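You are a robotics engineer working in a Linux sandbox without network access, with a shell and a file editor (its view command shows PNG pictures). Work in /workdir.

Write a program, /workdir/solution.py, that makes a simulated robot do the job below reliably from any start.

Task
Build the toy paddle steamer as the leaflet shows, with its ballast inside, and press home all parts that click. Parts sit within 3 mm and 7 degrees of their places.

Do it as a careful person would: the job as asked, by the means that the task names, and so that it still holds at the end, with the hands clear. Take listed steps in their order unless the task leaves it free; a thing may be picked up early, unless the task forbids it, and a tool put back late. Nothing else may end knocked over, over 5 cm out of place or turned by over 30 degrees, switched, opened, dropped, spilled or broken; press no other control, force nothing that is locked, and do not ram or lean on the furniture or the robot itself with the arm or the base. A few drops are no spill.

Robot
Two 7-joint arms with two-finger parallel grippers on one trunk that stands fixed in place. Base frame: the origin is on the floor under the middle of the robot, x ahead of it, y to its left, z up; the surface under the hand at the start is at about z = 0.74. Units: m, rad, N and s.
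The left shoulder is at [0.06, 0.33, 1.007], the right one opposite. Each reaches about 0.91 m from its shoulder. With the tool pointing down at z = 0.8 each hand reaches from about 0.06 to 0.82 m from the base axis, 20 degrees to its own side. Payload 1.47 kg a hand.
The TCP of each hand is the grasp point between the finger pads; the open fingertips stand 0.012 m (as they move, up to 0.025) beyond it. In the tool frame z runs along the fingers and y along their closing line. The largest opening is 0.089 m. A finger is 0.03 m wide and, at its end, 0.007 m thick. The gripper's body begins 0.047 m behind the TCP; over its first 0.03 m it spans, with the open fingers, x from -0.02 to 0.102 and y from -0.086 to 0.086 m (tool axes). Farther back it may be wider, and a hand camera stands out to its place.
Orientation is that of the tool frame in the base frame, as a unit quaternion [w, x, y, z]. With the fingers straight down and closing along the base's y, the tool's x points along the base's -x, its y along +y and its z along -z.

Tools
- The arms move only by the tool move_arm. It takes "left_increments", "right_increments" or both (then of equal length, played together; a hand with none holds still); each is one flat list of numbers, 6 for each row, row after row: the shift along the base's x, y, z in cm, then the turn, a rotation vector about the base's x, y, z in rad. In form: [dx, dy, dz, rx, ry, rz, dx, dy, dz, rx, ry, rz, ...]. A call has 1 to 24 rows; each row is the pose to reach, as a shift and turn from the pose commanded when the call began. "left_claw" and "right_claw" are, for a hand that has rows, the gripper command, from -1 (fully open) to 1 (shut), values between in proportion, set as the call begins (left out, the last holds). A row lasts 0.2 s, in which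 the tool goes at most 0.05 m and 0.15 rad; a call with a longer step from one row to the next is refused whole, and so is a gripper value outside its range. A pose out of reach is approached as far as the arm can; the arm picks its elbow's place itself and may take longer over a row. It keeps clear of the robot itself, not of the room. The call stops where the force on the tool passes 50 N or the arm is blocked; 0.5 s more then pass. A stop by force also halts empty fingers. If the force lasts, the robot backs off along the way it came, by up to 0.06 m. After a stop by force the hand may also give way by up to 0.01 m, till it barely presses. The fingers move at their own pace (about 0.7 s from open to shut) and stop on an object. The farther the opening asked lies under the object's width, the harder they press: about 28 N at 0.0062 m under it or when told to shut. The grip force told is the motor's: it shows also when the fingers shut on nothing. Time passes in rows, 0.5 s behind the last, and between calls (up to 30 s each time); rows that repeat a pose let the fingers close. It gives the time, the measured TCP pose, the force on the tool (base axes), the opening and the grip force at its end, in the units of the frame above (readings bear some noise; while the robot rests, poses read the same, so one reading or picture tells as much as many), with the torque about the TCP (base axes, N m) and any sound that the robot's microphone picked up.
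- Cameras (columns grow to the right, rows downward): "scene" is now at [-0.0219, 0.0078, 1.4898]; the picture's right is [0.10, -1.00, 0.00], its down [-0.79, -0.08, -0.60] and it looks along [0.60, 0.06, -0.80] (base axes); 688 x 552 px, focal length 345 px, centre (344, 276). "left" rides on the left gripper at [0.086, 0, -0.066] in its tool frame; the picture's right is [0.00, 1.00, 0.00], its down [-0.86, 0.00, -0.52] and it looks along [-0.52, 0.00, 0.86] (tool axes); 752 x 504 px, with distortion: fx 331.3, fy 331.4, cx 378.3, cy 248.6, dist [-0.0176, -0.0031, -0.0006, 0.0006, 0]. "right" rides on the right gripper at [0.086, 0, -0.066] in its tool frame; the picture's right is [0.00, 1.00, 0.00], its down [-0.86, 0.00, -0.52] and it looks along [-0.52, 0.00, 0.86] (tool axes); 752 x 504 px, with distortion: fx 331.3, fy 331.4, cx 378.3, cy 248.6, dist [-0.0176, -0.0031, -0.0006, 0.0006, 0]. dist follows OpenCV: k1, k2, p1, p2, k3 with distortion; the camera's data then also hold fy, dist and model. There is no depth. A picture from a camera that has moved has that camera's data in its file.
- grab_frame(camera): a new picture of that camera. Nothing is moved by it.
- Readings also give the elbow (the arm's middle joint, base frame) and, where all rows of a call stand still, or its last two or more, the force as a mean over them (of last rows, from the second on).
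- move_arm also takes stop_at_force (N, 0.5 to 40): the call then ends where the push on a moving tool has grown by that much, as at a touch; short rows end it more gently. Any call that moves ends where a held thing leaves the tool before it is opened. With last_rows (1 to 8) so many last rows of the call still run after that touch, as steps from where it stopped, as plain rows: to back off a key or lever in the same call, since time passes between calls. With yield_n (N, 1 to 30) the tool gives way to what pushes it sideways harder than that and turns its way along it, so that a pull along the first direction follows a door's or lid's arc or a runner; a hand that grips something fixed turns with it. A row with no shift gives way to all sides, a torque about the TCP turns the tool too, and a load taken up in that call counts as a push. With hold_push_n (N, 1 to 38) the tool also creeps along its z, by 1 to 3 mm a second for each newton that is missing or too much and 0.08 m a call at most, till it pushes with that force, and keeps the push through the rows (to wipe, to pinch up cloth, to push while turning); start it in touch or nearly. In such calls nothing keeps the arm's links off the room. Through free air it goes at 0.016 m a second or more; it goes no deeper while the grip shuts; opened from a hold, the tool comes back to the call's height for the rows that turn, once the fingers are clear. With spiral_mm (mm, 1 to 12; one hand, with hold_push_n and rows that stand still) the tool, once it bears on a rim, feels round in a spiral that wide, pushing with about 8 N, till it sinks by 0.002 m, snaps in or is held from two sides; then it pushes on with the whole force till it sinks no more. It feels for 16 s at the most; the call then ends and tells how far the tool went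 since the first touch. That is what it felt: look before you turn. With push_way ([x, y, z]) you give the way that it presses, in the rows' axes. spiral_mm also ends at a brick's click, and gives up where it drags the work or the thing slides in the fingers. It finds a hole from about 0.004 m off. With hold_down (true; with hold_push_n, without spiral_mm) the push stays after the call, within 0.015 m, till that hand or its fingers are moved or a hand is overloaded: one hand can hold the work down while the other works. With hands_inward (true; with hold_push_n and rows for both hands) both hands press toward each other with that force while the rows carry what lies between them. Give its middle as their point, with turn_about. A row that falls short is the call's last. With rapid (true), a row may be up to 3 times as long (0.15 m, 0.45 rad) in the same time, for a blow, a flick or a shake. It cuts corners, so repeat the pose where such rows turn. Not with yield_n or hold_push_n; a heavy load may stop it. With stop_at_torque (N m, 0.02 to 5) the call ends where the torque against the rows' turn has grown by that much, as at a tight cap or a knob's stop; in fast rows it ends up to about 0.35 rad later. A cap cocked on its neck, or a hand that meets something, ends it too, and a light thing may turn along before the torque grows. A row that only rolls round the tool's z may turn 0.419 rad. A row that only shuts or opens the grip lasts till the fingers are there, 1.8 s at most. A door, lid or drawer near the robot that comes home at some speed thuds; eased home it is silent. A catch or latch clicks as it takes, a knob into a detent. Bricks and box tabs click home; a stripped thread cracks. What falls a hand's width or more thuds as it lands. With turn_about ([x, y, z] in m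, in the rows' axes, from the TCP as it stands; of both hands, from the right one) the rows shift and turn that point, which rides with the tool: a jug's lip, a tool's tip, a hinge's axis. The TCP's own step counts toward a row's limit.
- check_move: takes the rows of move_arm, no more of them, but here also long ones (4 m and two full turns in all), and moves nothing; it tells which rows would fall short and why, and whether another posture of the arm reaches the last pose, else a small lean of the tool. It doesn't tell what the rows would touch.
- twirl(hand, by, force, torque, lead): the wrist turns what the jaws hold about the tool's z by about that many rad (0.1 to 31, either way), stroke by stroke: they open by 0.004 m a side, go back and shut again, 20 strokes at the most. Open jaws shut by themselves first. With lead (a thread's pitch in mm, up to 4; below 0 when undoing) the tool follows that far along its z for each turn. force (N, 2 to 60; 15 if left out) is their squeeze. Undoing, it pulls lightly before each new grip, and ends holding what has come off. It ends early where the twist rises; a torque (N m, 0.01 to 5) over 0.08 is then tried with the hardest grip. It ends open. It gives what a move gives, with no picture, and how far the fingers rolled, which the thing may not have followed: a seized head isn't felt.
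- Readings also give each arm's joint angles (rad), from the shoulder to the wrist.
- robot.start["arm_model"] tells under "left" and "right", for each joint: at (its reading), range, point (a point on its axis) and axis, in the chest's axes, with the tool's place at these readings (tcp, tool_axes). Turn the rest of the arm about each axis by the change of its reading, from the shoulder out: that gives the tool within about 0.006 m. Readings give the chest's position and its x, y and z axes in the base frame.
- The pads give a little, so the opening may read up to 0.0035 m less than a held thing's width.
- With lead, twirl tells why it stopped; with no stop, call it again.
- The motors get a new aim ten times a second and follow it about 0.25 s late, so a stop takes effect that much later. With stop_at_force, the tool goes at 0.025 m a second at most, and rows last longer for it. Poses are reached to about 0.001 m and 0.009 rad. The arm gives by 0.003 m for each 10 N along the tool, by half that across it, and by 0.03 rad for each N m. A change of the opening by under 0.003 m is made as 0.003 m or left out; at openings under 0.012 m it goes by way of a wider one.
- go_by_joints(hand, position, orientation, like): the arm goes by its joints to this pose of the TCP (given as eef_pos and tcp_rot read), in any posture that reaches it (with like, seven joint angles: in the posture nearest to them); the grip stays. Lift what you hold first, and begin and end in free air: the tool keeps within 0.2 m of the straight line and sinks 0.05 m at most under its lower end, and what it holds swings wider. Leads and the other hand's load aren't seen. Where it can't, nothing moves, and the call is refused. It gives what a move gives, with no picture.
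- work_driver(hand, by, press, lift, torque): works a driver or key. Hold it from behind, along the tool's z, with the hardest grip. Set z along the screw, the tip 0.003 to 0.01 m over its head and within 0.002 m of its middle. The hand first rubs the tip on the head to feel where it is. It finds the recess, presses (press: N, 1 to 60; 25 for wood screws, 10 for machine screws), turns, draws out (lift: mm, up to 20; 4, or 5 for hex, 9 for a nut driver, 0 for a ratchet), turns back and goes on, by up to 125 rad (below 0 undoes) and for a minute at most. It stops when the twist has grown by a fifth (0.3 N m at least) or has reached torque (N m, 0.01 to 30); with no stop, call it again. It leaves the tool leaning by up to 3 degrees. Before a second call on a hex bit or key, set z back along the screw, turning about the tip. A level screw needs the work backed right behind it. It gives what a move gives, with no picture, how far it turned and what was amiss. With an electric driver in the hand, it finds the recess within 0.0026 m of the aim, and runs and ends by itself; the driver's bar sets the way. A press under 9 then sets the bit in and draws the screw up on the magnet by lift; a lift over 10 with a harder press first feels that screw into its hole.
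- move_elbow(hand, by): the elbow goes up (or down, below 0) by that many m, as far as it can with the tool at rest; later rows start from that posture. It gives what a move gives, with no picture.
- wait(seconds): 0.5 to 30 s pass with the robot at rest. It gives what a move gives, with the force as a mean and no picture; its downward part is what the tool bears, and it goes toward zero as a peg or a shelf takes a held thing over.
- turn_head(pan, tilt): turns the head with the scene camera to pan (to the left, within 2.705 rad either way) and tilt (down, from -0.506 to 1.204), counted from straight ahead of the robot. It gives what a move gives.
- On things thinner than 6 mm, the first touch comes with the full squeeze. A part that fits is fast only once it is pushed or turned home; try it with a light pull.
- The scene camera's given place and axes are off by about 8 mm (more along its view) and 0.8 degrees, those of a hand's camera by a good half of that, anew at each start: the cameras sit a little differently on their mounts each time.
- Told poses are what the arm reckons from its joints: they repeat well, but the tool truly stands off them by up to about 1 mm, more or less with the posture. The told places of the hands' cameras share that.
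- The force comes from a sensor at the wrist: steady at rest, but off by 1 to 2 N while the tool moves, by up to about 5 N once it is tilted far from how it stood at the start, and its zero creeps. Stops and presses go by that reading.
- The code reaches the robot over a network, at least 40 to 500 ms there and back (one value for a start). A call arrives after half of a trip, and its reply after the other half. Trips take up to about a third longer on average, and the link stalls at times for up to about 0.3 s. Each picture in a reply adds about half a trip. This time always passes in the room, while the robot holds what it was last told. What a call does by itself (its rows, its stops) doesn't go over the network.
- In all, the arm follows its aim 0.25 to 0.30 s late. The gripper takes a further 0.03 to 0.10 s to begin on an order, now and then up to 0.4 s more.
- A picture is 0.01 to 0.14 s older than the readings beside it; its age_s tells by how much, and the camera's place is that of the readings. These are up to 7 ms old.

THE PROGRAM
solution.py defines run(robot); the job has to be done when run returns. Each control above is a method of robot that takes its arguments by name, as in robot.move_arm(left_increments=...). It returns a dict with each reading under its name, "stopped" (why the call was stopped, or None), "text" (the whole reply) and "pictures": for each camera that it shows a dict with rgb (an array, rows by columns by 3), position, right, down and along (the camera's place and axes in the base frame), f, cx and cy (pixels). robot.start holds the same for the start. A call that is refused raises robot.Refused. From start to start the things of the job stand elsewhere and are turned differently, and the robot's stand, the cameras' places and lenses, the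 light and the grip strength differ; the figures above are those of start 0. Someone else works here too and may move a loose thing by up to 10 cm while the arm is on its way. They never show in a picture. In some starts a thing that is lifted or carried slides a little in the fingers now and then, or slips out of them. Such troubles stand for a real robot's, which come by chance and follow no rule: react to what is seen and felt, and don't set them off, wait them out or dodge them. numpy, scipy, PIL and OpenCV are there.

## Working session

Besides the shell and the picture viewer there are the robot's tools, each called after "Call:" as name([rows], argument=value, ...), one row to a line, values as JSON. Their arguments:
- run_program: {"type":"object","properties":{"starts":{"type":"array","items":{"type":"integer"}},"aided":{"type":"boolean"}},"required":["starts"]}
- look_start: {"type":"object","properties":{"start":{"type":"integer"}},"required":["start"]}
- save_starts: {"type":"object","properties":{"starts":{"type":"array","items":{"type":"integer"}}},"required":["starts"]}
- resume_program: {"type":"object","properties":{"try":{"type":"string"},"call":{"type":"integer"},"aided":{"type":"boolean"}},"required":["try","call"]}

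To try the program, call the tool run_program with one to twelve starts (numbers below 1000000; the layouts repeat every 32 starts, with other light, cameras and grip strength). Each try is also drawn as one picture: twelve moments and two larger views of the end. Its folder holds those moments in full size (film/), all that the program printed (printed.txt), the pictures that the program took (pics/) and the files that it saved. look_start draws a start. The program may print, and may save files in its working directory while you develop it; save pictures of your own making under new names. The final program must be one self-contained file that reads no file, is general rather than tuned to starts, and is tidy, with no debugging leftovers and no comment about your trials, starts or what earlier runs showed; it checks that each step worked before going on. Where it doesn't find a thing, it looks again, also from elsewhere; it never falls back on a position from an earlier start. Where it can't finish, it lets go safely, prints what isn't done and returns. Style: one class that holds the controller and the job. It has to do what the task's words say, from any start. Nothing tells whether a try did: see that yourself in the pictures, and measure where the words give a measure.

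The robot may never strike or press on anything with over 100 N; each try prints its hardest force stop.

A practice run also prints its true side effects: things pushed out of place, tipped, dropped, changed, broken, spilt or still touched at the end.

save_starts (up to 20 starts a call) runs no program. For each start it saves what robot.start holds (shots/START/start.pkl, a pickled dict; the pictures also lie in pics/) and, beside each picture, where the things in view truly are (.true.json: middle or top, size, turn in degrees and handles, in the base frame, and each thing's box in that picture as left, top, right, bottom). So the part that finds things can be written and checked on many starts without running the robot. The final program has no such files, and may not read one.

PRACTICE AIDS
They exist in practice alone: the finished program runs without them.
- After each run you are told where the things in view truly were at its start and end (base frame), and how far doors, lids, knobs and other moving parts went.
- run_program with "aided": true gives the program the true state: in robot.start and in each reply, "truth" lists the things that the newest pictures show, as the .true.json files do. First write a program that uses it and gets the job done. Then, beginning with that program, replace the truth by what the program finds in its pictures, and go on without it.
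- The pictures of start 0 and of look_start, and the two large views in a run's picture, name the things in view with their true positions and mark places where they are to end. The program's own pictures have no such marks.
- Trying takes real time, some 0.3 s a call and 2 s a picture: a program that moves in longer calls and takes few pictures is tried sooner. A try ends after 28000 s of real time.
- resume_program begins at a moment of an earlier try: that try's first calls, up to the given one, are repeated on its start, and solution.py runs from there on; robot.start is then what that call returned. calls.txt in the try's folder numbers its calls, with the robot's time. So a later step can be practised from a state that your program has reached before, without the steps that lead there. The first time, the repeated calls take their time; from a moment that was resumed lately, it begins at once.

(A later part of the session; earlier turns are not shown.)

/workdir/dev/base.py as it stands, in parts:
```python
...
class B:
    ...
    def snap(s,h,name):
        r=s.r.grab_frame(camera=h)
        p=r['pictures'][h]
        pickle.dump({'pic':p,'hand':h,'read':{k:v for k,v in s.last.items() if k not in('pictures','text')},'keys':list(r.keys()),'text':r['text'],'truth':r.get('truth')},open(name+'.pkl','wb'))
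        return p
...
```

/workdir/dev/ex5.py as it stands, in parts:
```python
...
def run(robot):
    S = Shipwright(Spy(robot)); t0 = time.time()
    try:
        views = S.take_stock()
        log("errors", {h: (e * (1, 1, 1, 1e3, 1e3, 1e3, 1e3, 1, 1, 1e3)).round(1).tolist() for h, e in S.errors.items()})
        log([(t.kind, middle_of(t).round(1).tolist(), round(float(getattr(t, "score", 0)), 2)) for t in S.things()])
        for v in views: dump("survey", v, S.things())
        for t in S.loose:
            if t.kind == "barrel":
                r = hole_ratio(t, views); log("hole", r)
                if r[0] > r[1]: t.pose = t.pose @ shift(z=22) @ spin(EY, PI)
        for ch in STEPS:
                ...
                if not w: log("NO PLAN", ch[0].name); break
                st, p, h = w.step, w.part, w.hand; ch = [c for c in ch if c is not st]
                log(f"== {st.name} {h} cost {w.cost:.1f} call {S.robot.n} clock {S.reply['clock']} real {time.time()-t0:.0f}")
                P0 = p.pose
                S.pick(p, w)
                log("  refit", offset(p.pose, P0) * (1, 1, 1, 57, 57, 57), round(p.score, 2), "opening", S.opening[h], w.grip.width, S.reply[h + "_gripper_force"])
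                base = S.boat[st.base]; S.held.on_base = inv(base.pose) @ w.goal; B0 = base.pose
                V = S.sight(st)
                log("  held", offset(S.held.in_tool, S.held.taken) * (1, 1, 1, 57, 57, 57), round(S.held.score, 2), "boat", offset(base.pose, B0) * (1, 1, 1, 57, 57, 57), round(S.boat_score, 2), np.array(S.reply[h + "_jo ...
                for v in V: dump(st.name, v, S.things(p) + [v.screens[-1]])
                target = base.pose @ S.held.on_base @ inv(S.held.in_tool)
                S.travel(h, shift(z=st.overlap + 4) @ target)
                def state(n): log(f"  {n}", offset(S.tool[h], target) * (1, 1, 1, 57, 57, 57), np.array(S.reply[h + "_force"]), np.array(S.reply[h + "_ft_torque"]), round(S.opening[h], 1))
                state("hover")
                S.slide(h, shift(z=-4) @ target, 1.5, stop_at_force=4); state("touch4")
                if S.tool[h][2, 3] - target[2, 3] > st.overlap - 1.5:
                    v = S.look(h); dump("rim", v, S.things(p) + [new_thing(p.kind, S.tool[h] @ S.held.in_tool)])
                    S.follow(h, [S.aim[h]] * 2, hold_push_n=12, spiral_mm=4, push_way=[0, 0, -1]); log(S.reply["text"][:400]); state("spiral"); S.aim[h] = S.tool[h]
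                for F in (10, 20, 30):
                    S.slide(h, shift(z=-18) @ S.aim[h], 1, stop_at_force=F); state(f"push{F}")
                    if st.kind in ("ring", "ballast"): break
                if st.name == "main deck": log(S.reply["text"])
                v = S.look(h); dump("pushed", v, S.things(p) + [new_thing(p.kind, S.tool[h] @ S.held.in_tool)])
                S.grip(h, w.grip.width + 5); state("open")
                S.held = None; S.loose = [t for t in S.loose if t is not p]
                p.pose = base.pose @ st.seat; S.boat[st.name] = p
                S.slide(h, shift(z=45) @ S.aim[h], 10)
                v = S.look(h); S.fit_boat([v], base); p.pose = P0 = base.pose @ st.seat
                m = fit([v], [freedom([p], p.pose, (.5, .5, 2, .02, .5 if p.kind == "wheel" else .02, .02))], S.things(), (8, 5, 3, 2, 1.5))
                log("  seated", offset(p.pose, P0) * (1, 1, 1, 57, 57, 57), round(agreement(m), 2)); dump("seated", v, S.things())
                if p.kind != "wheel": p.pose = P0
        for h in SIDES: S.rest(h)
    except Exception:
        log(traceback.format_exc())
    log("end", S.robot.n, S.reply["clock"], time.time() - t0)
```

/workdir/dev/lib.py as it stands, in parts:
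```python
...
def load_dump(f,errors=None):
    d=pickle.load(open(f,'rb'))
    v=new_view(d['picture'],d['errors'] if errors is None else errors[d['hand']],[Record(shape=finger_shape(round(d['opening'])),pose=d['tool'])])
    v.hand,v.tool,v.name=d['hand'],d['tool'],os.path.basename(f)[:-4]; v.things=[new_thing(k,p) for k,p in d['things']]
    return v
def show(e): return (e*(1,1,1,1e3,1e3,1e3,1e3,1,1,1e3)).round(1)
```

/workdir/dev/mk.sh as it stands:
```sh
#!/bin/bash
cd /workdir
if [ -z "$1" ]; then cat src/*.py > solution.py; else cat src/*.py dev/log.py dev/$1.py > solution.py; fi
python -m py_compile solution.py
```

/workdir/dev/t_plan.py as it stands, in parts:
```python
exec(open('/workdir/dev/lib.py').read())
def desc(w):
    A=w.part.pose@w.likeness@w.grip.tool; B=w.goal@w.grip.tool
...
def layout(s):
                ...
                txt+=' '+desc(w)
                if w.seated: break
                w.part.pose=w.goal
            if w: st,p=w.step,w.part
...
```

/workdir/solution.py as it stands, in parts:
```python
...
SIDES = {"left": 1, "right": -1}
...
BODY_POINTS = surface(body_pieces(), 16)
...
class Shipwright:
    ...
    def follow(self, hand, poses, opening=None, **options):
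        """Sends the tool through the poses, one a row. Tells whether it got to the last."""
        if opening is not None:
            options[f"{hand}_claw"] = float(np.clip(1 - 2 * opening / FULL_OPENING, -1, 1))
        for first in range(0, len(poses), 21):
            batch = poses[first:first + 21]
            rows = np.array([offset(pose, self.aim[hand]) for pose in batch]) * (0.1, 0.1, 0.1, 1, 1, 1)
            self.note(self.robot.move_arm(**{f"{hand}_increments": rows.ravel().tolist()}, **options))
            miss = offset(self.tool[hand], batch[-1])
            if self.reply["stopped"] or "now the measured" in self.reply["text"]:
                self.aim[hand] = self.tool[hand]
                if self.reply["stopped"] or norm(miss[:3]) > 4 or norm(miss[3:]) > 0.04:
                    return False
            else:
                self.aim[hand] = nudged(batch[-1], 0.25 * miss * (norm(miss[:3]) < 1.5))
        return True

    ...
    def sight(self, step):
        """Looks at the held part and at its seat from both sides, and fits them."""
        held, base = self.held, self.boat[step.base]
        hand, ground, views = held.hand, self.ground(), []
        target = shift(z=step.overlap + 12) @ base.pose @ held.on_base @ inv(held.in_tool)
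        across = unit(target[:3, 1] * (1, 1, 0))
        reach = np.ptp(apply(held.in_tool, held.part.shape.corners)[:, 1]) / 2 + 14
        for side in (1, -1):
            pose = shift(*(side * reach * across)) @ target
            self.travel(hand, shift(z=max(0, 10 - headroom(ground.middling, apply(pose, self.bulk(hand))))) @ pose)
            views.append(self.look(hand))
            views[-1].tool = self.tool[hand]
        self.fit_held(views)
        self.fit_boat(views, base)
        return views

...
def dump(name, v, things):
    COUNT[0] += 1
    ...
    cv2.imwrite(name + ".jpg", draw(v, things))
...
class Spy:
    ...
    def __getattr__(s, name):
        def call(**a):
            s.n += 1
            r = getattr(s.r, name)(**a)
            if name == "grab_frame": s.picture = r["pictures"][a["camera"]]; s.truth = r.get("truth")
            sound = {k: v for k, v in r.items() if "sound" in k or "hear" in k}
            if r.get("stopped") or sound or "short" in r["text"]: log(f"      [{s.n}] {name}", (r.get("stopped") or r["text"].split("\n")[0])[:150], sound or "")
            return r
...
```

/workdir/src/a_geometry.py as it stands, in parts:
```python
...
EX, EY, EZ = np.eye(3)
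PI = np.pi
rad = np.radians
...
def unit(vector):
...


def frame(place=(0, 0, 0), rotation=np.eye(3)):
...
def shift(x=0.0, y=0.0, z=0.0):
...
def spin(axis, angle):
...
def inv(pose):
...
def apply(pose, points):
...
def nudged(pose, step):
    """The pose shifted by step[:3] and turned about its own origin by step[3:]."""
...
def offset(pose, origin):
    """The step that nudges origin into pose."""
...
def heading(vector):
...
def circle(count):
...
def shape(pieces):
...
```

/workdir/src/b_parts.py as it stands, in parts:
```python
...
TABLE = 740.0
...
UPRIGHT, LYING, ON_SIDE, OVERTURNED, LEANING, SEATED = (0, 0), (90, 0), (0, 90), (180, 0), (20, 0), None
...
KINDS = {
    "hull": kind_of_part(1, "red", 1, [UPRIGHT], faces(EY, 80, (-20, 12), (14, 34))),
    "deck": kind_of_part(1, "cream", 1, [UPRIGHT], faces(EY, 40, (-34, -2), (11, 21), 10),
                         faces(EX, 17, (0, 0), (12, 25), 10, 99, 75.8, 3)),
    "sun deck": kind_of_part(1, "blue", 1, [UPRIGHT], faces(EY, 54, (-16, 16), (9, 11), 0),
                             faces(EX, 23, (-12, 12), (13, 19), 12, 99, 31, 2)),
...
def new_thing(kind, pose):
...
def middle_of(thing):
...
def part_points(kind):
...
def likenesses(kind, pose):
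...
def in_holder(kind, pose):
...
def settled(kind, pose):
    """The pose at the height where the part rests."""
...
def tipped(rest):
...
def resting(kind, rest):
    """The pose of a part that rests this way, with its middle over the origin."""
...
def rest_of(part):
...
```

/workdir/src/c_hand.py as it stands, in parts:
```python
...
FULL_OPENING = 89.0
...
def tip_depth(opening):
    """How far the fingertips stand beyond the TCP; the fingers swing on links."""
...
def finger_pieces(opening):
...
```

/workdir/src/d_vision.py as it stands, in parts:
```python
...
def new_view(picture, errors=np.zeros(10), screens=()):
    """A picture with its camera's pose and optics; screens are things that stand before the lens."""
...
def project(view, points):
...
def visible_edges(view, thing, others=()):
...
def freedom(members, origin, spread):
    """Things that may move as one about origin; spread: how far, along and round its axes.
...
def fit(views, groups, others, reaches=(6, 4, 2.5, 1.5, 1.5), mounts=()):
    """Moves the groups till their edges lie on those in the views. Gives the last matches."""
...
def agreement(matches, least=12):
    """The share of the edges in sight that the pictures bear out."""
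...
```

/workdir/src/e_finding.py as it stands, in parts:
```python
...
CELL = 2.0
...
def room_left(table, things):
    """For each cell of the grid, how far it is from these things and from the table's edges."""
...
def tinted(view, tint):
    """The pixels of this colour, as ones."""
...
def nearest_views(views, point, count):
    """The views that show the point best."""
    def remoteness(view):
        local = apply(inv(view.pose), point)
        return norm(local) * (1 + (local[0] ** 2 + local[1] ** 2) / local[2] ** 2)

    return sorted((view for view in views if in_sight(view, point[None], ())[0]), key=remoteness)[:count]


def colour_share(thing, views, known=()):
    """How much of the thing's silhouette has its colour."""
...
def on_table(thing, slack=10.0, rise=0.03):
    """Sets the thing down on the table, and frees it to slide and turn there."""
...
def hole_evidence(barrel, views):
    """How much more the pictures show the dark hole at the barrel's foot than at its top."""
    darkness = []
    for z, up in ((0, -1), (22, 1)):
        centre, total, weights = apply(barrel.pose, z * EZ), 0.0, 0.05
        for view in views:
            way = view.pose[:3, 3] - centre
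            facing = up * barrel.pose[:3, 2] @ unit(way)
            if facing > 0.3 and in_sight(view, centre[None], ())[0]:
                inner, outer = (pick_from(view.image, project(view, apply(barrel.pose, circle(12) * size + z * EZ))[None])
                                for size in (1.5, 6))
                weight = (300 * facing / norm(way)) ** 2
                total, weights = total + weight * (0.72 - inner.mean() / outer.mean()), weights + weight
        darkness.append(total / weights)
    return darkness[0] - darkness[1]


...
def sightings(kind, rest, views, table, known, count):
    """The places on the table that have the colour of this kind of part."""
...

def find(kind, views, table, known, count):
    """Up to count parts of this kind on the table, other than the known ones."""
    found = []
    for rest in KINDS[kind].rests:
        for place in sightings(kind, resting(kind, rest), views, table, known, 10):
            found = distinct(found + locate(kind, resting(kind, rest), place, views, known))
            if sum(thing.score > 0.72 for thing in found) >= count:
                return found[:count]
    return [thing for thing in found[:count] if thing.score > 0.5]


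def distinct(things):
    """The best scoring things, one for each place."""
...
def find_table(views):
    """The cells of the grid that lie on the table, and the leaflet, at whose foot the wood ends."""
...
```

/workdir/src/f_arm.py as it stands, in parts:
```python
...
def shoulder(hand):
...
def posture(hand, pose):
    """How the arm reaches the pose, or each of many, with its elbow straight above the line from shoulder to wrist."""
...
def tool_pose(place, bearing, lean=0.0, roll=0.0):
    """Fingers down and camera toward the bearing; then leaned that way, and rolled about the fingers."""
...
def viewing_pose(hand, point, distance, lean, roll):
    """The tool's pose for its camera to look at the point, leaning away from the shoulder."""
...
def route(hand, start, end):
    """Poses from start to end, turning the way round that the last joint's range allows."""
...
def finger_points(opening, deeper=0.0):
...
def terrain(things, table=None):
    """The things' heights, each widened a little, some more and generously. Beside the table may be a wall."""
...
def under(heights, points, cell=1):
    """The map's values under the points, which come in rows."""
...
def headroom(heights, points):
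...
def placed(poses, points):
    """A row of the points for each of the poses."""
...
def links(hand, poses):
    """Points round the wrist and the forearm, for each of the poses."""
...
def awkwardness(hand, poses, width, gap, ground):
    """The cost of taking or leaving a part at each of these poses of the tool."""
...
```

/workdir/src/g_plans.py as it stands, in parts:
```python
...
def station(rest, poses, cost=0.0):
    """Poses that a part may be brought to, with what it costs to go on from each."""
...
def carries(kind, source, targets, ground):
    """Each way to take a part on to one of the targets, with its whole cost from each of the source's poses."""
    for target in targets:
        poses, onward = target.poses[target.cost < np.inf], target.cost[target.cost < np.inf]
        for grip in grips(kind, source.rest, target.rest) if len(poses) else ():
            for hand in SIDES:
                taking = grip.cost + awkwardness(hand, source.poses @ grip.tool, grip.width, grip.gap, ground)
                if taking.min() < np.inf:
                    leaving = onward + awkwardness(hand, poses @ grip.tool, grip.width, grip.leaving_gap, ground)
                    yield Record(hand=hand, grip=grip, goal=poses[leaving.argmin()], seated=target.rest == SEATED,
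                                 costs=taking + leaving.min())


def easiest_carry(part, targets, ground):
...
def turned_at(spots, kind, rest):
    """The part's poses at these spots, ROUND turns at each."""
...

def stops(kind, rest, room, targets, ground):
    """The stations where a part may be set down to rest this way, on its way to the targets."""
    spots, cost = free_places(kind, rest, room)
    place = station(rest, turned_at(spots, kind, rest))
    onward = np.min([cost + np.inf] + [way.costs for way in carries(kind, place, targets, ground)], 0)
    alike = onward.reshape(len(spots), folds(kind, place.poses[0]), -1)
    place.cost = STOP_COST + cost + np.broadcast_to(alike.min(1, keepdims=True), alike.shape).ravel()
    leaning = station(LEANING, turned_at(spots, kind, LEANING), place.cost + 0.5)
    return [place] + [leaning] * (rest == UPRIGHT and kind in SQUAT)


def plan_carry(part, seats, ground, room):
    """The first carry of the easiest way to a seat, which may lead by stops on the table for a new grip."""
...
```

```bash
cd /workdir && python - <<'E'
p='src/g_plans.py'; s=open(p).read()
s=s.replace("goal=poses[leaving.argmin()], seated=target.rest == SEATED,\n                                 costs=","goal=poses[leaving.argmin()], rest=target.rest,\n                                 costs=")
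s=s.replace('''def stops(kind''','''def remoteness(hull_poses):
    """How far the boat's farther end is from the nearer shoulder."""
    ends = placed(hull_poses, np.array([(-140, 0, 0), (76, 0, 0)]))
    return np.min([norm((ends - shoulder(hand))[..., :2], axis=2) for hand in SIDES], 0).max(1)


def berths(hull, room):
    """Free places for the boat where both its ends are in easier reach."""
    place = station(UPRIGHT, turned_at(np.mgrid[440:700:20, -160:161:20, 0:1].reshape(3, -1).T, "hull", UPRIGHT))
    clearance = under(room, placed(place.poses, part_points("hull")[::3]), CELL).min(1)
    reach = remoteness(place.poses)
    place.cost = np.maximum(0, reach - 630) / 30 + np.maximum(0, 30 - clearance) / 20
    place.cost += norm(place.poses - hull.pose, axis=(1, 2)) / 200 + (1 - place.poses[:, :3, 0] @ hull.pose[:3, 0]) / 4
    place.cost[(clearance < 10) | (reach > remoteness(hull.pose) - 30)] = np.inf
    return place


def stops(kind''')
open(p,'w').write(s)
p='src/e_finding.py'; s=open(p).read()
s=s.replace('''def find(kind, views, table, known, count):''','''def find(kind, views, table, known, count, least=0.5):''').replace("if thing.score > 0.5]","if thing.score > least]")
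s=s.replace("    def remoteness(view):","    def poorness(view):").replace("key=remoteness)","key=poorness)")
open(p,'w').write(s)
p='dev/t_plan.py'; s=open(p).read()
s=s.replace("if w.seated:","if w.rest==SEATED:").replace("w.part.pose=w.goal","w.part.pose=settled(w.part.kind,w.goal@(inv(tipped(LEANING)) if w.rest==LEANING else np.eye(4)))")
open(p,'w').write(s)
E
cat > src/h_job.py <<'E'


# ---------------------------------------------------------------- the job

def joint(name, kind, base, place, overlap, clicks=True):
    """A part's seat: where it is on its base, and how far the two overlap there."""
    return Record(name=name, kind=kind, base=base, seat=shift(*place), overlap=overlap, clicks=clicks)


# The leaflet's steps after the hull, in their order.
STEPS = [
    [joint("ballast", "ballast", "hull", (-16, 0, 3), 7, False)],
    [joint("paddle wheel", "wheel", "hull", (-140, 0, 29.7), 13, False)],
    [joint("main deck", "deck", "hull", (0, 0, 28), 7)],
    [joint("long cabin", "cabin", "main deck", (-46.2, 0, 10), 12)],
    [joint("sun deck", "sun deck", "long cabin", (0, 0, 22), 8)],
    [joint("aft funnel", "funnel", "sun deck", (-37, 0, 12), 12),
     joint("fore funnel", "funnel", "sun deck", (-8, 0, 12), 12)],
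    [joint("aft band", "band", "aft funnel", (0, 0, 26.1), 20),
     joint("fore band", "band", "fore funnel", (0, 0, 26.1), 20)],
    [joint("wheelhouse", "wheelhouse", "sun deck", (31, 0, 12), 8)],
    [joint("roof", "roof", "wheelhouse", (0, 0, 19), 7)],
    [joint("life ring", "ring", "main deck", (75.8, 0, 10), 16)],
    [joint("port barrel", "barrel", "main deck", (36, 18, 10), 9),
     joint("starboard barrel", "barrel", "main deck", (36, -18, 10), 9)],
    [joint("mast", "mast", "main deck", (75.8, 0, 10.5), 15.5)],
    [joint("mast lamp", "lamp", "mast", (0, 0, 63.5), 10.5)],
]
# Views of the table for the left hand, mirrored for the right: x, y, distance, lean, roll.
SURVEY = [(420, 420, 330, 0.1, 0), (690, 440, 320, 0.55, 0), (720, 120, 320, 0.62, 0),
          (600, 40, 300, 0.25, 1.6), (450, 80, 330, 0.1, 0), (600, 40, 300, 0.3, -1.6)]
SECOND_SURVEY = [(450, 380, 280, 0.1, 1.2), (680, 380, 280, 0.5, -1.0), (760, 150, 260, 0.7, 0.6), (480, 130, 280, 0.1, -1.2)]
CAMERA_SPREAD = (5, 5, 5, 0.007, 0.007, 0.007, 0.006, 1.5, 1.5, 0.001)
EASY_REACH = 700
PUSH = 46


def home(hand):
    place = np.array([480, 470 * SIDES[hand], 1030])
    return tool_pose(place, heading(place - shoulder(hand)))


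def steps_between(start, end, length, turn=0.13):
    step = offset(end, start)
    count = int(max(norm(step[:3]) / length, norm(step[3:]) / turn)) + 1
    return [nudged(start, step * k / count) for k in range(1, count + 1)]


def rows_along(poses):
    """The path through the poses in rows that the arm takes at an even pace."""
    fine = [poses[0]] + [pose for start, end in zip(poses, poses[1:]) for pose in steps_between(start, end, 4, 0.015)]
    steps = np.array([offset(end, start) for start, end in zip(fine, fine[1:])])
    laps = np.cumsum(np.maximum(norm(steps[:, :3], axis=1) / 32, norm(steps[:, 3:], axis=1) / 0.12)).astype(int)
    return [fine[i + 1] for i in np.flatnonzero(np.diff(laps))] + [poses[-1]]


@cache
def finger_shape(opening):
    return shape(finger_pieces(opening))


def seat_poses(kind, seat):
    """All the poses in which a part is right in its seat."""
    rolls = rad([0, 15, -15, 30, -30]) if kind == "wheel" else [0]
    return [pose @ spin(EY, roll) for pose in likenesses(kind, seat) for roll in rolls]


class Shipwright:
    """Works the robot and builds the boat. A step that goes wrong raises RuntimeError and is begun afresh."""

    def __init__(self, robot):
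        self.robot = robot
        self.note(robot.start)
        self.aim = dict(self.tool)
        self.errors = {hand: np.zeros(10) for hand in SIDES}
        self.table, self.fixtures, self.loose, self.boat = None, [], [], {}
        self.held, self.focus = None, None

    # ------------------------------------------------------------ moving

    def note(self, reply):
        self.reply = reply
        self.tool = {hand: frame(1000 * np.array(reply[f"{hand}_eef_pos"]),
                                 Rotation.from_quat(np.roll(reply[f"{hand}_tcp_rot"], -1)).as_matrix())
                     for hand in SIDES}
        self.opening = {hand: 1000 * reply[f"{hand}_opening"] for hand in SIDES}
        if "snap" in str(reply.get("heard")) or "click" in str(reply.get("heard")):
            self.clicked = True

    def follow(self, hand, poses, opening=None, **options):
        """Sends the tool through the poses, one a row. Tells whether it got to the last."""
        if opening is not None:
            options[f"{hand}_claw"] = float(np.clip(1 - 2 * opening / FULL_OPENING, -1, 1))
        for first in range(0, len(poses), 21):
            batch = poses[first:first + 21]
            rows = np.array([offset(pose, self.aim[hand]) for pose in batch]) * (0.1, 0.1, 0.1, 1, 1, 1)
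            self.note(self.robot.move_arm(**{f"{hand}_increments": rows.ravel().tolist()}, **options))
            miss = offset(self.tool[hand], batch[-1])
            cut_short = self.reply["stopped"] or "now the measured" in self.reply["text"]
            self.aim[hand] = self.tool[hand] if cut_short else nudged(batch[-1], 0.25 * miss * (norm(miss[:3]) < 1.5))
            if self.held and self.opening[self.held.hand] < self.held.grip.width - 5:
                raise RuntimeError(f"the {self.held.part.kind} has slipped out of the fingers")
            if self.reply["stopped"] or cut_short and (norm(miss[:3]) > 4 or norm(miss[3:]) > 0.04):
                return False
        return True

    def slide(self, hand, target, pace=30.0, **options):
        """Goes straight to the target, pace mm a row."""
        return self.follow(hand, steps_between(self.aim[hand], target, pace), **options)

    def grip(self, hand, opening):
        self.follow(hand, [self.aim[hand]] * 2, opening)

    def things(self, *without):
        """All that is known on the table. With the hull goes what it carries."""
        afloat = any(other is self.boat.get("hull") for other in without if other)
        return [thing for thing in (*self.fixtures, *self.loose, *(() if afloat else self.boat.values()))
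                if not any(thing is other for other in without)]

    def bulk(self, hand):
        """Points on the hand and on what it holds, in the tool's frame."""
        load = [apply(self.held.in_tool, part_points(self.held.part.kind))] if self.held else []
        return np.vstack([finger_points(2 * round(self.opening[hand] / 2)), BODY_POINTS, *load])

    def ground(self):
        return terrain(self.things(self.held and self.held.part))

    def travel(self, hand, target):
        """Goes to the target, over everything that is in the way."""
        path = np.array(route(hand, self.aim[hand], target))
        points = np.concatenate([placed(path, self.bulk(hand)), links(hand, path)], 1)
        lift = np.maximum(0, 16 - headroom(self.ground().coarse, points))
        needed = path[:, 2, 3] + lift
        beside = np.clip(np.arange(len(path)) + [[-1], [1]], 0, len(path) - 1)
        needed = np.maximum(needed, (needed * (lift > 0))[beside].max(0))
        heights = np.minimum(np.maximum.accumulate(needed), np.maximum.accumulate(needed[::-1])[::-1])
        high = [shift(z=height - pose[2, 3]) @ pose for height, pose in zip(heights, path)]
        rows = rows_along([path[0], high[0]]) + rows_along(high) + rows_along([high[-1], target])
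        if not self.follow(hand, rows):
            raise RuntimeError(f"the {hand} arm did not get where it was sent")

    def rest(self, hand):
        """Takes the hand out of the way and sets its elbow upright."""
        target = home(hand)
        if norm(offset(self.aim[hand], target)) > 5:
            self.travel(hand, target)
        joints = posture(hand, target).joints
        if abs(self.reply[f"{hand}_joint angles"] - joints).max() > 0.25:
            turn = np.roll(Rotation.from_matrix(target[:3, :3]).as_quat(), 1)
            self.note(self.robot.go_by_joints(hand=hand, position=(target[:3, 3] / 1000).tolist(),
                                              orientation=turn.tolist(), like=joints.tolist()))
            self.aim[hand] = self.tool[hand]

    def rest_both(self):
        for hand in sorted(SIDES, key=lambda hand: self.tool[hand][2, 3]):
            self.rest(hand)

    # ------------------------------------------------------------ looking

    def look(self, hand):
        picture = self.robot.grab_frame(camera=hand)["pictures"][hand]
        fingers = Record(shape=finger_shape(round(self.opening[hand])), pose=self.tool[hand])
        view = new_view(picture, self.errors[hand], [fingers])
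        view.hand, view.tool = hand, self.tool[hand]
        return view

    def survey(self, plan):
        views = []
        for hand, side in SIDES.items():
            self.rest_both()
            self.grip(hand, FULL_OPENING)
            for x, y, distance, lean, roll in plan:
                self.travel(hand, viewing_pose(hand, np.array([x, side * y, TABLE]), distance, lean, side * roll))
                views.append(self.look(hand))
        return views

    def look_round(self, point, distance, hand=None):
        """Pictures of the point from two sides."""
        hand, views = hand or min(SIDES, key=lambda hand: norm(point - shoulder(hand))), []
        self.rest_both()
        self.grip(hand, FULL_OPENING)
        ground = terrain(self.things(), self.table)
        for side in (1, -1):
            choices = list(product((0, 30, 60), np.arange(0, 0.9, 0.1), (1.3, 0.7)))
            poses = np.array([viewing_pose(hand, point, distance + more, lean, side * roll) for more, lean, roll in choices])
            cost = awkwardness(hand, shift(z=-15) @ poses, FULL_OPENING, 0, ground) + np.array(choices) @ (0.03, 0.3, -1)
            if cost.min() < np.inf:
                self.travel(hand, poses[cost.argmin()])
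                views.append(self.look(hand))
        return views

    def calibrate(self, views, things, reaches):
        """Fits the things and the cameras' errors to the views together."""
        cameras = {hand: freedom([view for view in views if view.hand == hand], None, CAMERA_SPREAD) for hand in SIDES}
        for hand, camera in cameras.items():
            camera.step = self.errors[hand]
        fit(views, [on_table(thing) for thing in things], things, reaches, cameras.values())
        self.errors = {hand: camera.step for hand, camera in cameras.items()}

    def missing(self):
        counts = {kind: KINDS[kind].count - sum(thing.kind == kind for thing in self.things()) for kind in KINDS}
        return {kind: count for kind, count in counts.items() if count > 0}

    def take_stock(self):
        """Finds the table, the leaflet and all parts, and learns how the cameras sit."""
        views, hulls = [], []
        for plan in (SURVEY, SECOND_SURVEY):
            if not hulls:
                views += self.survey(plan)
                self.table, leaflet = find_table(views)
                reddest = sorted(views, key=lambda view: -tinted(view, "red").sum())[:5]
                hulls = distinct(sum((find("hull", [view], self.table, [leaflet], 1, 0.35) for view in reddest), []))
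        if not hulls:
            raise RuntimeError("the hull is not to be seen")
        self.fixtures, self.boat["hull"] = [leaflet], hulls[0]
        self.calibrate(views, hulls[:1], (16, 16, 12, 9, 6, 4, 2.5))
        self.spot(views)
        self.calibrate(views, [hulls[0], *self.loose], (8, 6, 4, 4, 2.5, 1.5))
        self.spot(views)
        for hand in SIDES:
            views += self.look_round(middle_of(hulls[0]), 160, hand)
        self.calibrate(views, [hulls[0], *self.loose], (8, 6, 4, 2.5, 2.5, 1.5, 1.5, 1.5))
        self.table, self.fixtures[0] = find_table(views)
        self.recognise(views)
        self.search(views)

    def spot(self, views):
        """Adds the missing parts that the views show."""
        for kind, count in self.missing().items():
            for part in find(kind, views, self.table, self.things(), count):
                if kind == "barrel" and hole_evidence(part, views) < 0:
                    part.pose = part.pose @ shift(z=22) @ spin(EX, PI)
                self.loose.append(part)
        for part in self.loose:
            if in_holder(part.kind, part.pose):
                self.fixtures[1:] = [new_thing("holder", shift(*part.pose[:2, 3], TABLE))]

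    def borne_out(self, part, views, unseen=True):
        """Fits a part that should still be where it was last seen, and tells whether it is."""
        pose, views = part.pose, nearest_views(views, middle_of(part), 3)
        matches = fit(views, [on_table(part, 3, 0.5)], self.things(), (9, 6, 4, 2.5, 1.5, 1.5))
        part.score = agreement(matches) * min(1, 0.3 + 2 * colour_share(part, views, self.things(part)))
        in_view = sum(len(m.miss) for m in matches) > 0.08 * len(part.shape.core)
        part.pose = settled(part.kind, part.pose) if in_view and part.score > 0.45 else pose
        return part.score > 0.45 if in_view else unseen

    def fit_boat(self, views, centre):
        """Fits the boat as a whole. Gives how well it agrees with the views, or None if they hardly show it."""
        fixed, others = [part for part in self.boat.values() if part.kind != "wheel"], self.things(self.held and self.held.part)
        before = self.boat["hull"].pose
        whole = freedom(fixed, shift(*centre), (5, 5, 0.7, 0.003, 0.003, 0.05))
        self.moor_at(frame(before[:3, 3] * (1, 1, 0) + TABLE * EZ) @ spin(EZ, heading(before[:3, 0])))
        whole.poses, level = [part.pose for part in fixed], self.boat["hull"].pose
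        matches = fit(views, [whole], others, (12, 8, 5, 3, 2, 1.5))
        fitted, self.boat["hull"].pose = self.boat["hull"].pose, level
        for part, pose in zip(fixed, whole.poses):
            part.pose = pose
        if sum(len(m.miss) for m in matches) < 60:
            return None
        if agreement(matches) > 0.45:
            self.moor_at(fitted)
        return agreement(matches)

    def moor_at(self, pose):
        """Notes that the hull, with all it carries, is at this pose."""
        change = pose @ inv(self.boat["hull"].pose)
        for part in self.boat.values():
            part.pose = change @ part.pose

    def recognise(self, views):
        """Brings what is known of the table into line with the views."""
        hull = self.boat["hull"]
        score = self.fit_boat(views, middle_of(hull))
        if score is not None and score < 0.45:
            for found in find("hull", views, self.table, self.fixtures, 1, 0.25):
                self.moor_at(found.pose)
                self.fit_boat(views, middle_of(hull))
        self.loose = [part for part in self.loose if self.borne_out(part, views)]
        self.spot(views)

    def search(self, views):
        """Looks for missing parts: closely where the views show their colour, then over the whole table."""
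        for plan in (SURVEY, SECOND_SURVEY, None):
            for kind in self.missing():
                rest = resting(kind, KINDS[kind].rests[0])
                for place in list(sightings(kind, rest, views, self.table, self.things(), 2)):
                    if kind in self.missing():
                        self.spot(self.look_round(np.r_[place, TABLE], 200))
            if self.missing() and plan:
                views = self.survey(plan)
                self.recognise(views)

    # ------------------------------------------------------------ handling

    def pick(self, way):
        hand, grip, part = way.hand, way.grip, way.part
        self.focus = middle_of(part)
        self.rest_both()
        self.grip(hand, grip.width + 2 * grip.gap)
        planned = part.pose @ way.likeness @ grip.tool
        self.travel(hand, shift(z=50) @ planned)
        view = self.look(hand)
        if part.kind == "hull":
            there = (self.fit_boat([view], middle_of(part)) or 0) > 0.45
        else:
            there = self.borne_out(part, [view], False)
        if not there:
            raise RuntimeError(f"the {part.kind} is not where it was")
        grasp = part.pose @ way.likeness @ grip.tool
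        self.slide(hand, shift(z=max(0, self.top_near(part) + 8 - self.tips_at(hand, grasp))) @ grasp)
        if not self.slide(hand, grasp, 3, stop_at_force=6) and self.tool[hand][2, 3] > grasp[2, 3] + 1.5:
            raise RuntimeError(f"the fingers met something over the {part.kind}")
        self.grip(hand, 0)
        if not -4 < self.opening[hand] - grip.width < 2:
            raise RuntimeError(f"the fingers missed the {part.kind}")
        ideal = inv(grip.tool)
        in_tool = nudged(ideal, offset(inv(self.tool[hand]) @ part.pose @ way.likeness, ideal) * (1, 0, 1, 0, 1, 0))
        self.held = Record(hand=hand, part=part, grip=grip, in_tool=in_tool)
        self.slide(hand, shift(z=20) @ self.aim[hand], 5)

    def top_near(self, part):
        return min(apply(part.pose, part.shape.corners)[:, 2].max(), TABLE + 45)

    def tips_at(self, hand, pose):
        return apply(pose, finger_points(2 * round(self.opening[hand] / 2)))[:, 2].min()

    def fit_held(self, views):
        """Finds how the part lies in the fingers, where it may have slid or swung."""
        held = self.held
        riding = [Record(**vars(view)) for view in views]
        for view in riding:
            view.pose, view.screens = inv(view.tool) @ view.pose, [Record(shape=view.screens[0].shape, pose=np.eye(4))]
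        pads, fits = shift(z=tip_depth(held.grip.width) - 6), []
        slides = [(0, 0, 0), *product((0, -4, 4), (0, 3, 7), (0, -0.15, 0.15))]
        for i, (x, z, swing) in enumerate(slides):
            part = new_thing(held.part.kind, shift(x, 0, z) @ pads @ spin(EY, swing) @ inv(pads) @ held.in_tool)
            spread, reaches = ((3, 0.3, 3, 0.006, 0.1, 0.006), (9, 7, 5, 3, 2, 1.5, 1.5)) if i else (
                (0.7, 0.3, 0.5, 0.006, 0.012, 0.006), (4, 3, 2, 1.5, 1.5))
            fits.append((agreement(fit(riding, [freedom([part], pads, spread)], [], reaches)) + 0.06 * (i == 0), part.pose))
        held.fits = fits
        held.score, held.in_tool = max(fits, key=lambda entry: entry[0])
        for view in views:
            view.screens.append(new_thing(held.part.kind, view.tool @ held.in_tool))

    def release(self):
        """Opens the fingers a little and lifts them clear."""
        held, self.held = self.held, None
        self.grip(held.hand, held.grip.width + 2 * held.grip.leaving_gap)
        self.slide(held.hand, shift(z=45) @ self.aim[held.hand], 8)

    def set_down(self, goal, rest):
        held = self.held
        hand, part = held.hand, held.part
        self.focus = apply(goal, part.shape.middle)
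        self.travel(hand, shift(z=20) @ goal @ inv(held.in_tool))
        self.fit_held([self.look(hand)])
        target = goal @ inv(held.in_tool)
        self.slide(hand, shift(z=6) @ target)
        self.slide(hand, shift(z=-2) @ target, 0.8, stop_at_force=3)
        pose = settled(part.kind, goal @ inv(tipped(LEANING)) if rest == LEANING else goal)
        if part.kind == "hull":
            self.moor_at(pose)
        part.pose = pose
        self.release()

    def sight(self, step, in_base):
        """Looks at the held part and at its seat from both sides. Gives the tool's pose that seats it."""
        held, base = self.held, self.boat[step.base]
        hand, ground, views = held.hand, self.ground(), []
        target = shift(z=step.overlap + 12) @ base.pose @ in_base @ inv(held.in_tool)
        reach = np.ptp(apply(held.in_tool, held.part.shape.corners)[:, 1]) / 2 + 14
        for side in (1, -1):
            pose = shift(*(side * reach * unit(target[:3, 1] * (1, 1, 0)))) @ target
            self.travel(hand, shift(z=max(0, 16 - headroom(ground.coarse, placed(pose, self.bulk(hand)))[0])) @ pose)
            views.append(self.look(hand))
        self.fit_held(views)
        if (self.fit_boat(views, base.pose[:3, 3]) or 0) < 0.45:
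            raise RuntimeError("the boat is not where it was")
        near = new_thing(base.kind, base.pose)
        fit(views, [freedom([near], near.pose, (0.4, 0.4, 0.3, 0.002, 0.002, 0.005))], self.things(held.part, base)
            if base.kind != "hull" else [], (2.5, 1.5, 1.5))
        return near.pose @ in_base @ inv(held.in_tool)

    def insert(self, step, in_base):
        """Lowers the held part into its seat. Gives the tool's pose with the part home."""
        hand = self.held.hand
        for attempt in range(4):
            target = self.sight(step, in_base)
            self.travel(hand, shift(z=step.overlap + 4) @ target)
            depth = 0.5 if step.kind == "wheel" else -2.5
            self.slide(hand, shift(z=depth) @ target, 1.2, stop_at_force=4)
            if self.tool[hand][2, 3] - target[2, 3] > 3.5 and attempt:
                self.follow(hand, [self.aim[hand]] * 2, hold_push_n=10, spiral_mm=3, push_way=[0, 0, -1])
                self.aim[hand] = self.tool[hand]
            if self.tool[hand][2, 3] - target[2, 3] < 3.5:
                return target
            self.slide(hand, shift(z=step.overlap + 4) @ target, 4)
        raise RuntimeError(f"the {step.name} does not go into its seat")

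    def seat(self, step, goal):
        held, base = self.held, self.boat[step.base]
        hand, part = held.hand, held.part
        self.focus, self.clicked = goal[:3, 3], False
        self.insert(step, inv(base.pose) @ goal)
        for force in (10, 20, 30, 40) if step.clicks else ():
            if not self.clicked:
                self.slide(hand, shift(z=-2 - force / 2.5) @ self.aim[hand], 1, stop_at_force=force)
        self.loose = [other for other in self.loose if other is not part]
        part.pose, self.boat[step.name] = base.pose @ step.seat, part
        self.release()
        self.check(step, [self.look(hand)])

    def check(self, step, views):
        part, base = self.boat[step.name], self.boat[step.base]
        self.fit_boat(views, base.pose[:3, 3])
        seen = new_thing(part.kind, part.pose)
        spread = (0.5, 0.5, 2, 0.02, 0.5 if part.kind == "wheel" else 0.02, 0.02)
        matches = fit(views, [freedom([seen], seen.pose, spread)], self.things(part), (8, 5, 3, 2, 1.5))
        return offset(seen.pose, part.pose), agreement(matches)

    # ------------------------------------------------------------ the steps

    def plan(self, choices):
        """The easiest way to bring a loose part nearer to one of these seats."""
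        ways = []
        for step, part in product(choices, self.loose):
            if part.kind == step.kind:
                seats, others = seat_poses(step.kind, self.boat[step.base].pose @ step.seat), self.things(part)
                way = plan_carry(part, seats, terrain(others, self.table), room_left(self.table, others))
                if way:
                    way.step = step
                    ways.append(way)
        return min(ways, key=lambda way: way.cost, default=None)

    def fetch_boat(self):
        """Brings the boat nearer if an end of it is hard to reach, while it is low enough to be gripped."""
        hull = self.boat["hull"]
        if remoteness(hull.pose) > EASY_REACH and "long cabin" not in self.boat:
            others = self.things(hull)
            way = easiest_carry(hull, [berths(hull, room_left(self.table, others))], terrain(others, self.table))
            if way:
                self.pick(way)
                self.set_down(way.goal, UPRIGHT)

    def advance(self, choices):
        """Takes a part to one of these seats, or to a place where it can be gripped better."""
        self.fetch_boat()
        way = self.plan(choices)
        if not way:
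            raise RuntimeError(f"there is no way to fit the {choices[0].name}")
        self.pick(way)
        if way.rest == SEATED:
            self.seat(way.step, way.goal)
        else:
            self.set_down(way.goal, way.rest)

    def let_go(self):
        """Sets down what is held and takes the hands away."""
        held = self.held
        if held and self.opening[held.hand] > held.grip.width - 5:
            self.slide(held.hand, shift(z=25) @ self.aim[held.hand], 5)
            self.set_down(held.part.pose, rest_of(held.part))
        self.held = None
        for hand in SIDES:
            if self.tool[hand][2, 3] < TABLE + 150:
                self.grip(hand, min(FULL_OPENING, self.opening[hand] + 8))
                self.slide(hand, shift(z=50) @ self.aim[hand], 8)
        self.rest_both()

    def recover(self):
        lost = self.held and self.held.part
        self.let_go()
        views = self.look_round(np.r_[self.focus[:2], TABLE], 260) if self.focus is not None else []
        self.recognise(views)
        self.search(views)

    def build(self):
        setbacks = 0
        try:
            self.take_stock()
            for choices in STEPS:
                while left := [step for step in choices if step.name not in self.boat]:
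                    try:
                        self.advance(left)
                    except RuntimeError as trouble:
                        setbacks += 1
                        print(f"Setback: {trouble}.")
                        if setbacks > 5:
                            raise
                        self.recover()
        except (RuntimeError, self.robot.Refused) as trouble:
            print(f"Giving up: {trouble}.")
        self.let_go()


def run(robot):
    Shipwright(robot).build()
E
cat > dev/log.py <<'E'


# ---- development harness
import pickle, time, traceback
np.set_printoptions(suppress=True, linewidth=220, precision=1)
LOG = open("log.txt", "w", buffering=1); T0 = time.time()
def log(*a): print(*a, file=LOG)
_print = print
def print(*a, file=None): _print(*a, file=LOG); file or _print(*a)
DEG = np.array([1, 1, 1, 57.3, 57.3, 57.3])
def draw(v, things, f=2):
    im = cv2.resize(np.clip(v.image, 0, 255).astype(np.uint8)[:, :, ::-1], None, fx=f, fy=f, interpolation=cv2.INTER_CUBIC)
    for t in things:
        if len(t.shape.core) == 0: continue
        X, _, _ = visible_edges(Record(**{**vars(v), "screens": [s for s in v.screens if s is not t]}), t, things)
        for u in (project(v, X) + .5) * f - .5 if len(X) else []:
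            cv2.circle(im, (int(u[0] * 16), int(u[1] * 16)), 12, (255, 0, 0) if t.kind in ("cabin", "deck", "mast", "ballast", "wheel", "lamp") else (255, 255, 255), -1, cv2.LINE_AA, 4)
    return im[::-1, ::-1]
PENDING = []
def flush(S, tag):
    for v in PENDING:
        things = S.things(v.held) + v.screens[1:]
        name = f"v{v.call:04d}_{tag.replace(' ', '_')}"
        cv2.imwrite(name + ".jpg", draw(v, things), [cv2.IMWRITE_JPEG_QUALITY, 85])
        pic = dict(v.picture); pic["rgb"] = cv2.imencode(".png", pic["rgb"])[1]
        pickle.dump(dict(picture=pic, errors=S.errors[v.hand], tool=v.tool, opening=v.opening, hand=v.hand, things=[(t.kind, t.pose) for t in things], boat=list(S.boat), held=v.in_tool), open(name + ".pkl", "wb"))
    PENDING.clear()
def save_state(S):
    pickle.dump({k: v for k, v in vars(S).items() if k not in ("robot", "reply")}, open(f"state{S.robot.n:04d}.pkl", "wb"))
class Spy:
    def __init__(s, robot): s.r, s.n, s.start, s.Refused, s.S = robot, 0, robot.start, robot.Refused, None
    def __getattr__(s, name):
        def call(**a):
            s.n += 1
            try: r = getattr(s.r, name)(**a)
            except Exception as e: log(f"      [{s.n}] {name} REFUSED {str(e)[:300]}"); raise
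            if name == "grab_frame": s.picture = r["pictures"][a["camera"]]; s.truth = r.get("truth")
            why = r.get("stopped") or ("now the measured" in r["text"] and r["text"].strip().split("\n")[-1])
            if "as much as was asked" in str(why): why = None
            if why or r.get("heard"): log(f"      [{s.n}] {name}", str(why or "")[:230], r.get("heard") or "")
            if "spiral_mm" in a: log(f"      [{s.n}] spiral:", r["text"].strip().split("\n")[-1][:300])
            return r
        return call
def wrap_method(name, before=None, after=None, tag=None):
    f = getattr(Shipwright, name)
    def g(S, *a, **k):
        m = before(S, *a, **k) if before else None
        try: r = f(S, *a, **k)
        except Exception:
            if tag: flush(S, "ERR_" + name)
            raise
        if after: after(S, m, r, *a, **k)
        if tag: flush(S, tag(S, *a, **k))
        return r
    setattr(Shipwright, name, g)
def seen(S, m, v, hand):
    v.picture, v.opening, v.call, v.held, v.in_tool = S.robot.picture, S.opening[hand], S.robot.n, S.held and S.held.part, S.held and (S.held.part.kind, S.held.in_tool, S.held.grip.width); PENDING.append(v)
wrap_method("look", after=seen)
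def stock(S, *a):
    log("  things", " ".join(f"{t.kind}:{getattr(t, 'score', 0):.2f}" for t in S.loose), "missing", S.missing(), "hull", S.boat["hull"].pose[:2, 3], round(np.degrees(heading(S.boat["hull"].pose[:3, 0]))), "reach", remoteness(S.boat["hull"].pose))
wrap_method("take_stock", after=lambda S, *a: (log("errors", *[e * (1, 1, 1, 1e3, 1e3, 1e3, 1e3, 1, 1, 1e3) for e in S.errors.values()]), stock(S)), tag=lambda S: "survey")
wrap_method("recover", after=stock, tag=lambda S: "recover")
wrap_method("advance", before=lambda S, c: save_state(S))
def tilt(P): return round(float(np.degrees(np.arccos(np.clip(-P[2, 2], -1, 1)))))
def joints(S, h): return np.array(S.reply[h + "_joint angles"])[2:]
def pre_pick(S, w):
    log(f"== [{S.robot.n}] {w.part.kind} -> {w.step.name if w.rest == SEATED else w.rest} {w.hand} cost {w.cost:.1f} w{w.grip.width} tilt {tilt(w.part.pose @ w.likeness @ w.grip.tool)}/{tilt(w.goal @ w.grip.tool)} at {middle_of(w.part)[:2].round()} clock {S.reply['clock']} real {time.time() - T0:.0f}")
    return w.part.pose
wrap_method("pick", pre_pick, lambda S, P, r, w: log("  picked", offset(w.part.pose, P)[[0, 1, 5]] * (1, 1, 57), f"score {getattr(w.part, 'score', 0):.2f} open {S.opening[w.hand] - w.grip.width:.1f}", joints(S, w.hand)), lambda S, w: "pick_" + w.part.kind)
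def held_log(S, P, r, views):
    F = S.held.fits; b = max(F[1:], key=lambda e: e[0]) if len(F) > 1 else F[0]
    log("  held", offset(S.held.in_tool, P) * DEG, f"{F[0][0]:.2f} other {b[0]:.2f}", offset(b[1], P)[[0, 2, 4]] * (1, 1, 57))
wrap_method("fit_held", lambda S, v: S.held.in_tool, held_log)
wrap_method("fit_boat", lambda S, v, c: S.boat["hull"].pose, lambda S, P, r, v, c: log("  boat", offset(S.boat["hull"].pose, P) * DEG, r and round(r, 2)))
def sighted(S, m, r, step, b): S.target = r
wrap_method("sight", after=sighted, tag=lambda S, step, b: "sight_" + step.name)
wrap_method("set_down", after=lambda S, *a: setattr(S, "target", None), before=lambda S, *a: setattr(S, "target", None), tag=lambda S, *a: "down")
def slid(S, m, r, hand, target, *a, **k):
    if "stop_at_force" in k and S.held:
        ref = S.target if getattr(S, "target", None) is not None else target
        log(f"  [{S.robot.n}] F{k['stop_at_force']} {'free' if r else 'stop'}", offset(S.tool[hand], ref) * DEG, "f", np.array(S.reply[hand + "_force"]), f"open {S.opening[hand] - S.held.grip.width:.1f}", joints(S, hand) if k["stop_at_force"] < 5 else "")
wrap_method("slide", after=slid)
wrap_method("check", after=lambda S, m, r, step, v: log("  seated", r[0] * DEG, f"{r[1]:.2f}", "CLICK" if S.clicked else "no click"), tag=lambda S, step, v: "seated_" + step.name)
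def run(robot):
    S = Shipwright(Spy(robot))
    try: S.build()
    except Exception: log(traceback.format_exc())
    flush(S, "last"); log("end", S.robot.n, S.reply["clock"], round(time.time() - T0), "done", len(S.boat))
E
echo "" > dev/none.py
python - <<'E'
p='/workdir/dev/lib.py'; s=open(p).read()
s=s.replace("    d=pickle.load(open(f,'rb'))\n    v=new_view","    d=pickle.load(open(f,'rb'))\n    if d['picture']['rgb'].ndim<3: d['picture']['rgb']=cv2.imdecode(d['picture']['rgb'],1)\n    v=new_view")
s=s.replace("for k,p in d['things']]\n","for k,p in d['things']]; v.held=d.get('held')\n")
open(p,'w').write(s)
E
dev/mk.sh none; cat > /tmp/z.py <<'E'
__name__='x'; exec(open('/workdir/dev/t_plan.py').read())
for s in range(16):
    S=layout(s); H=S.boat['hull']; r=remoteness(H.pose)[0]
    if r>660:
        O=S.things(H); t0=time.time(); B=berths(H,room_left(S.table,O)); w=easiest_carry(H,[B],terrain(O,S.table))
        print(s,round(r),(B.cost<99).sum(),w and (desc(w),w.goal[:2,3].round(),round(np.degrees(heading(w.goal[:3,0])-heading(H.pose[:3,0]))),remoteness(w.goal)),round(time.time()-t0))
E
python /tmp/z.py; df -h /workdir | tail -1
```

```text
3 734 1516 ('l1.6 t10/10 q0.0/-0.7', array([574.,  63.]), -49, array([607.51])) 1
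5 730 600 ('l1.8 t10/10 q-0.1/-1.0', array([606.,  17.]), -41, array([628.47])) 0
7 771 295 ('l3.3 t10/10 q0.2/1.7', array([497.,  -3.]), 49, array([564.62])) 0
8 741 800 ('l1.9 t10/10 q0.8/-0.6', array([588., -19.]), 297, array([627.32])) 0
10 678 198 ('l1.6 t20/20 q0.0/0.4', array([537., 154.]), -333, array([627.85])) 0
12 750 713 ('l2.1 t0/0 q0.2/0.7', array([583., 106.]), 30, array([630.54])) 0
/dev/vda        252G  2.2G   79G   3% /
```

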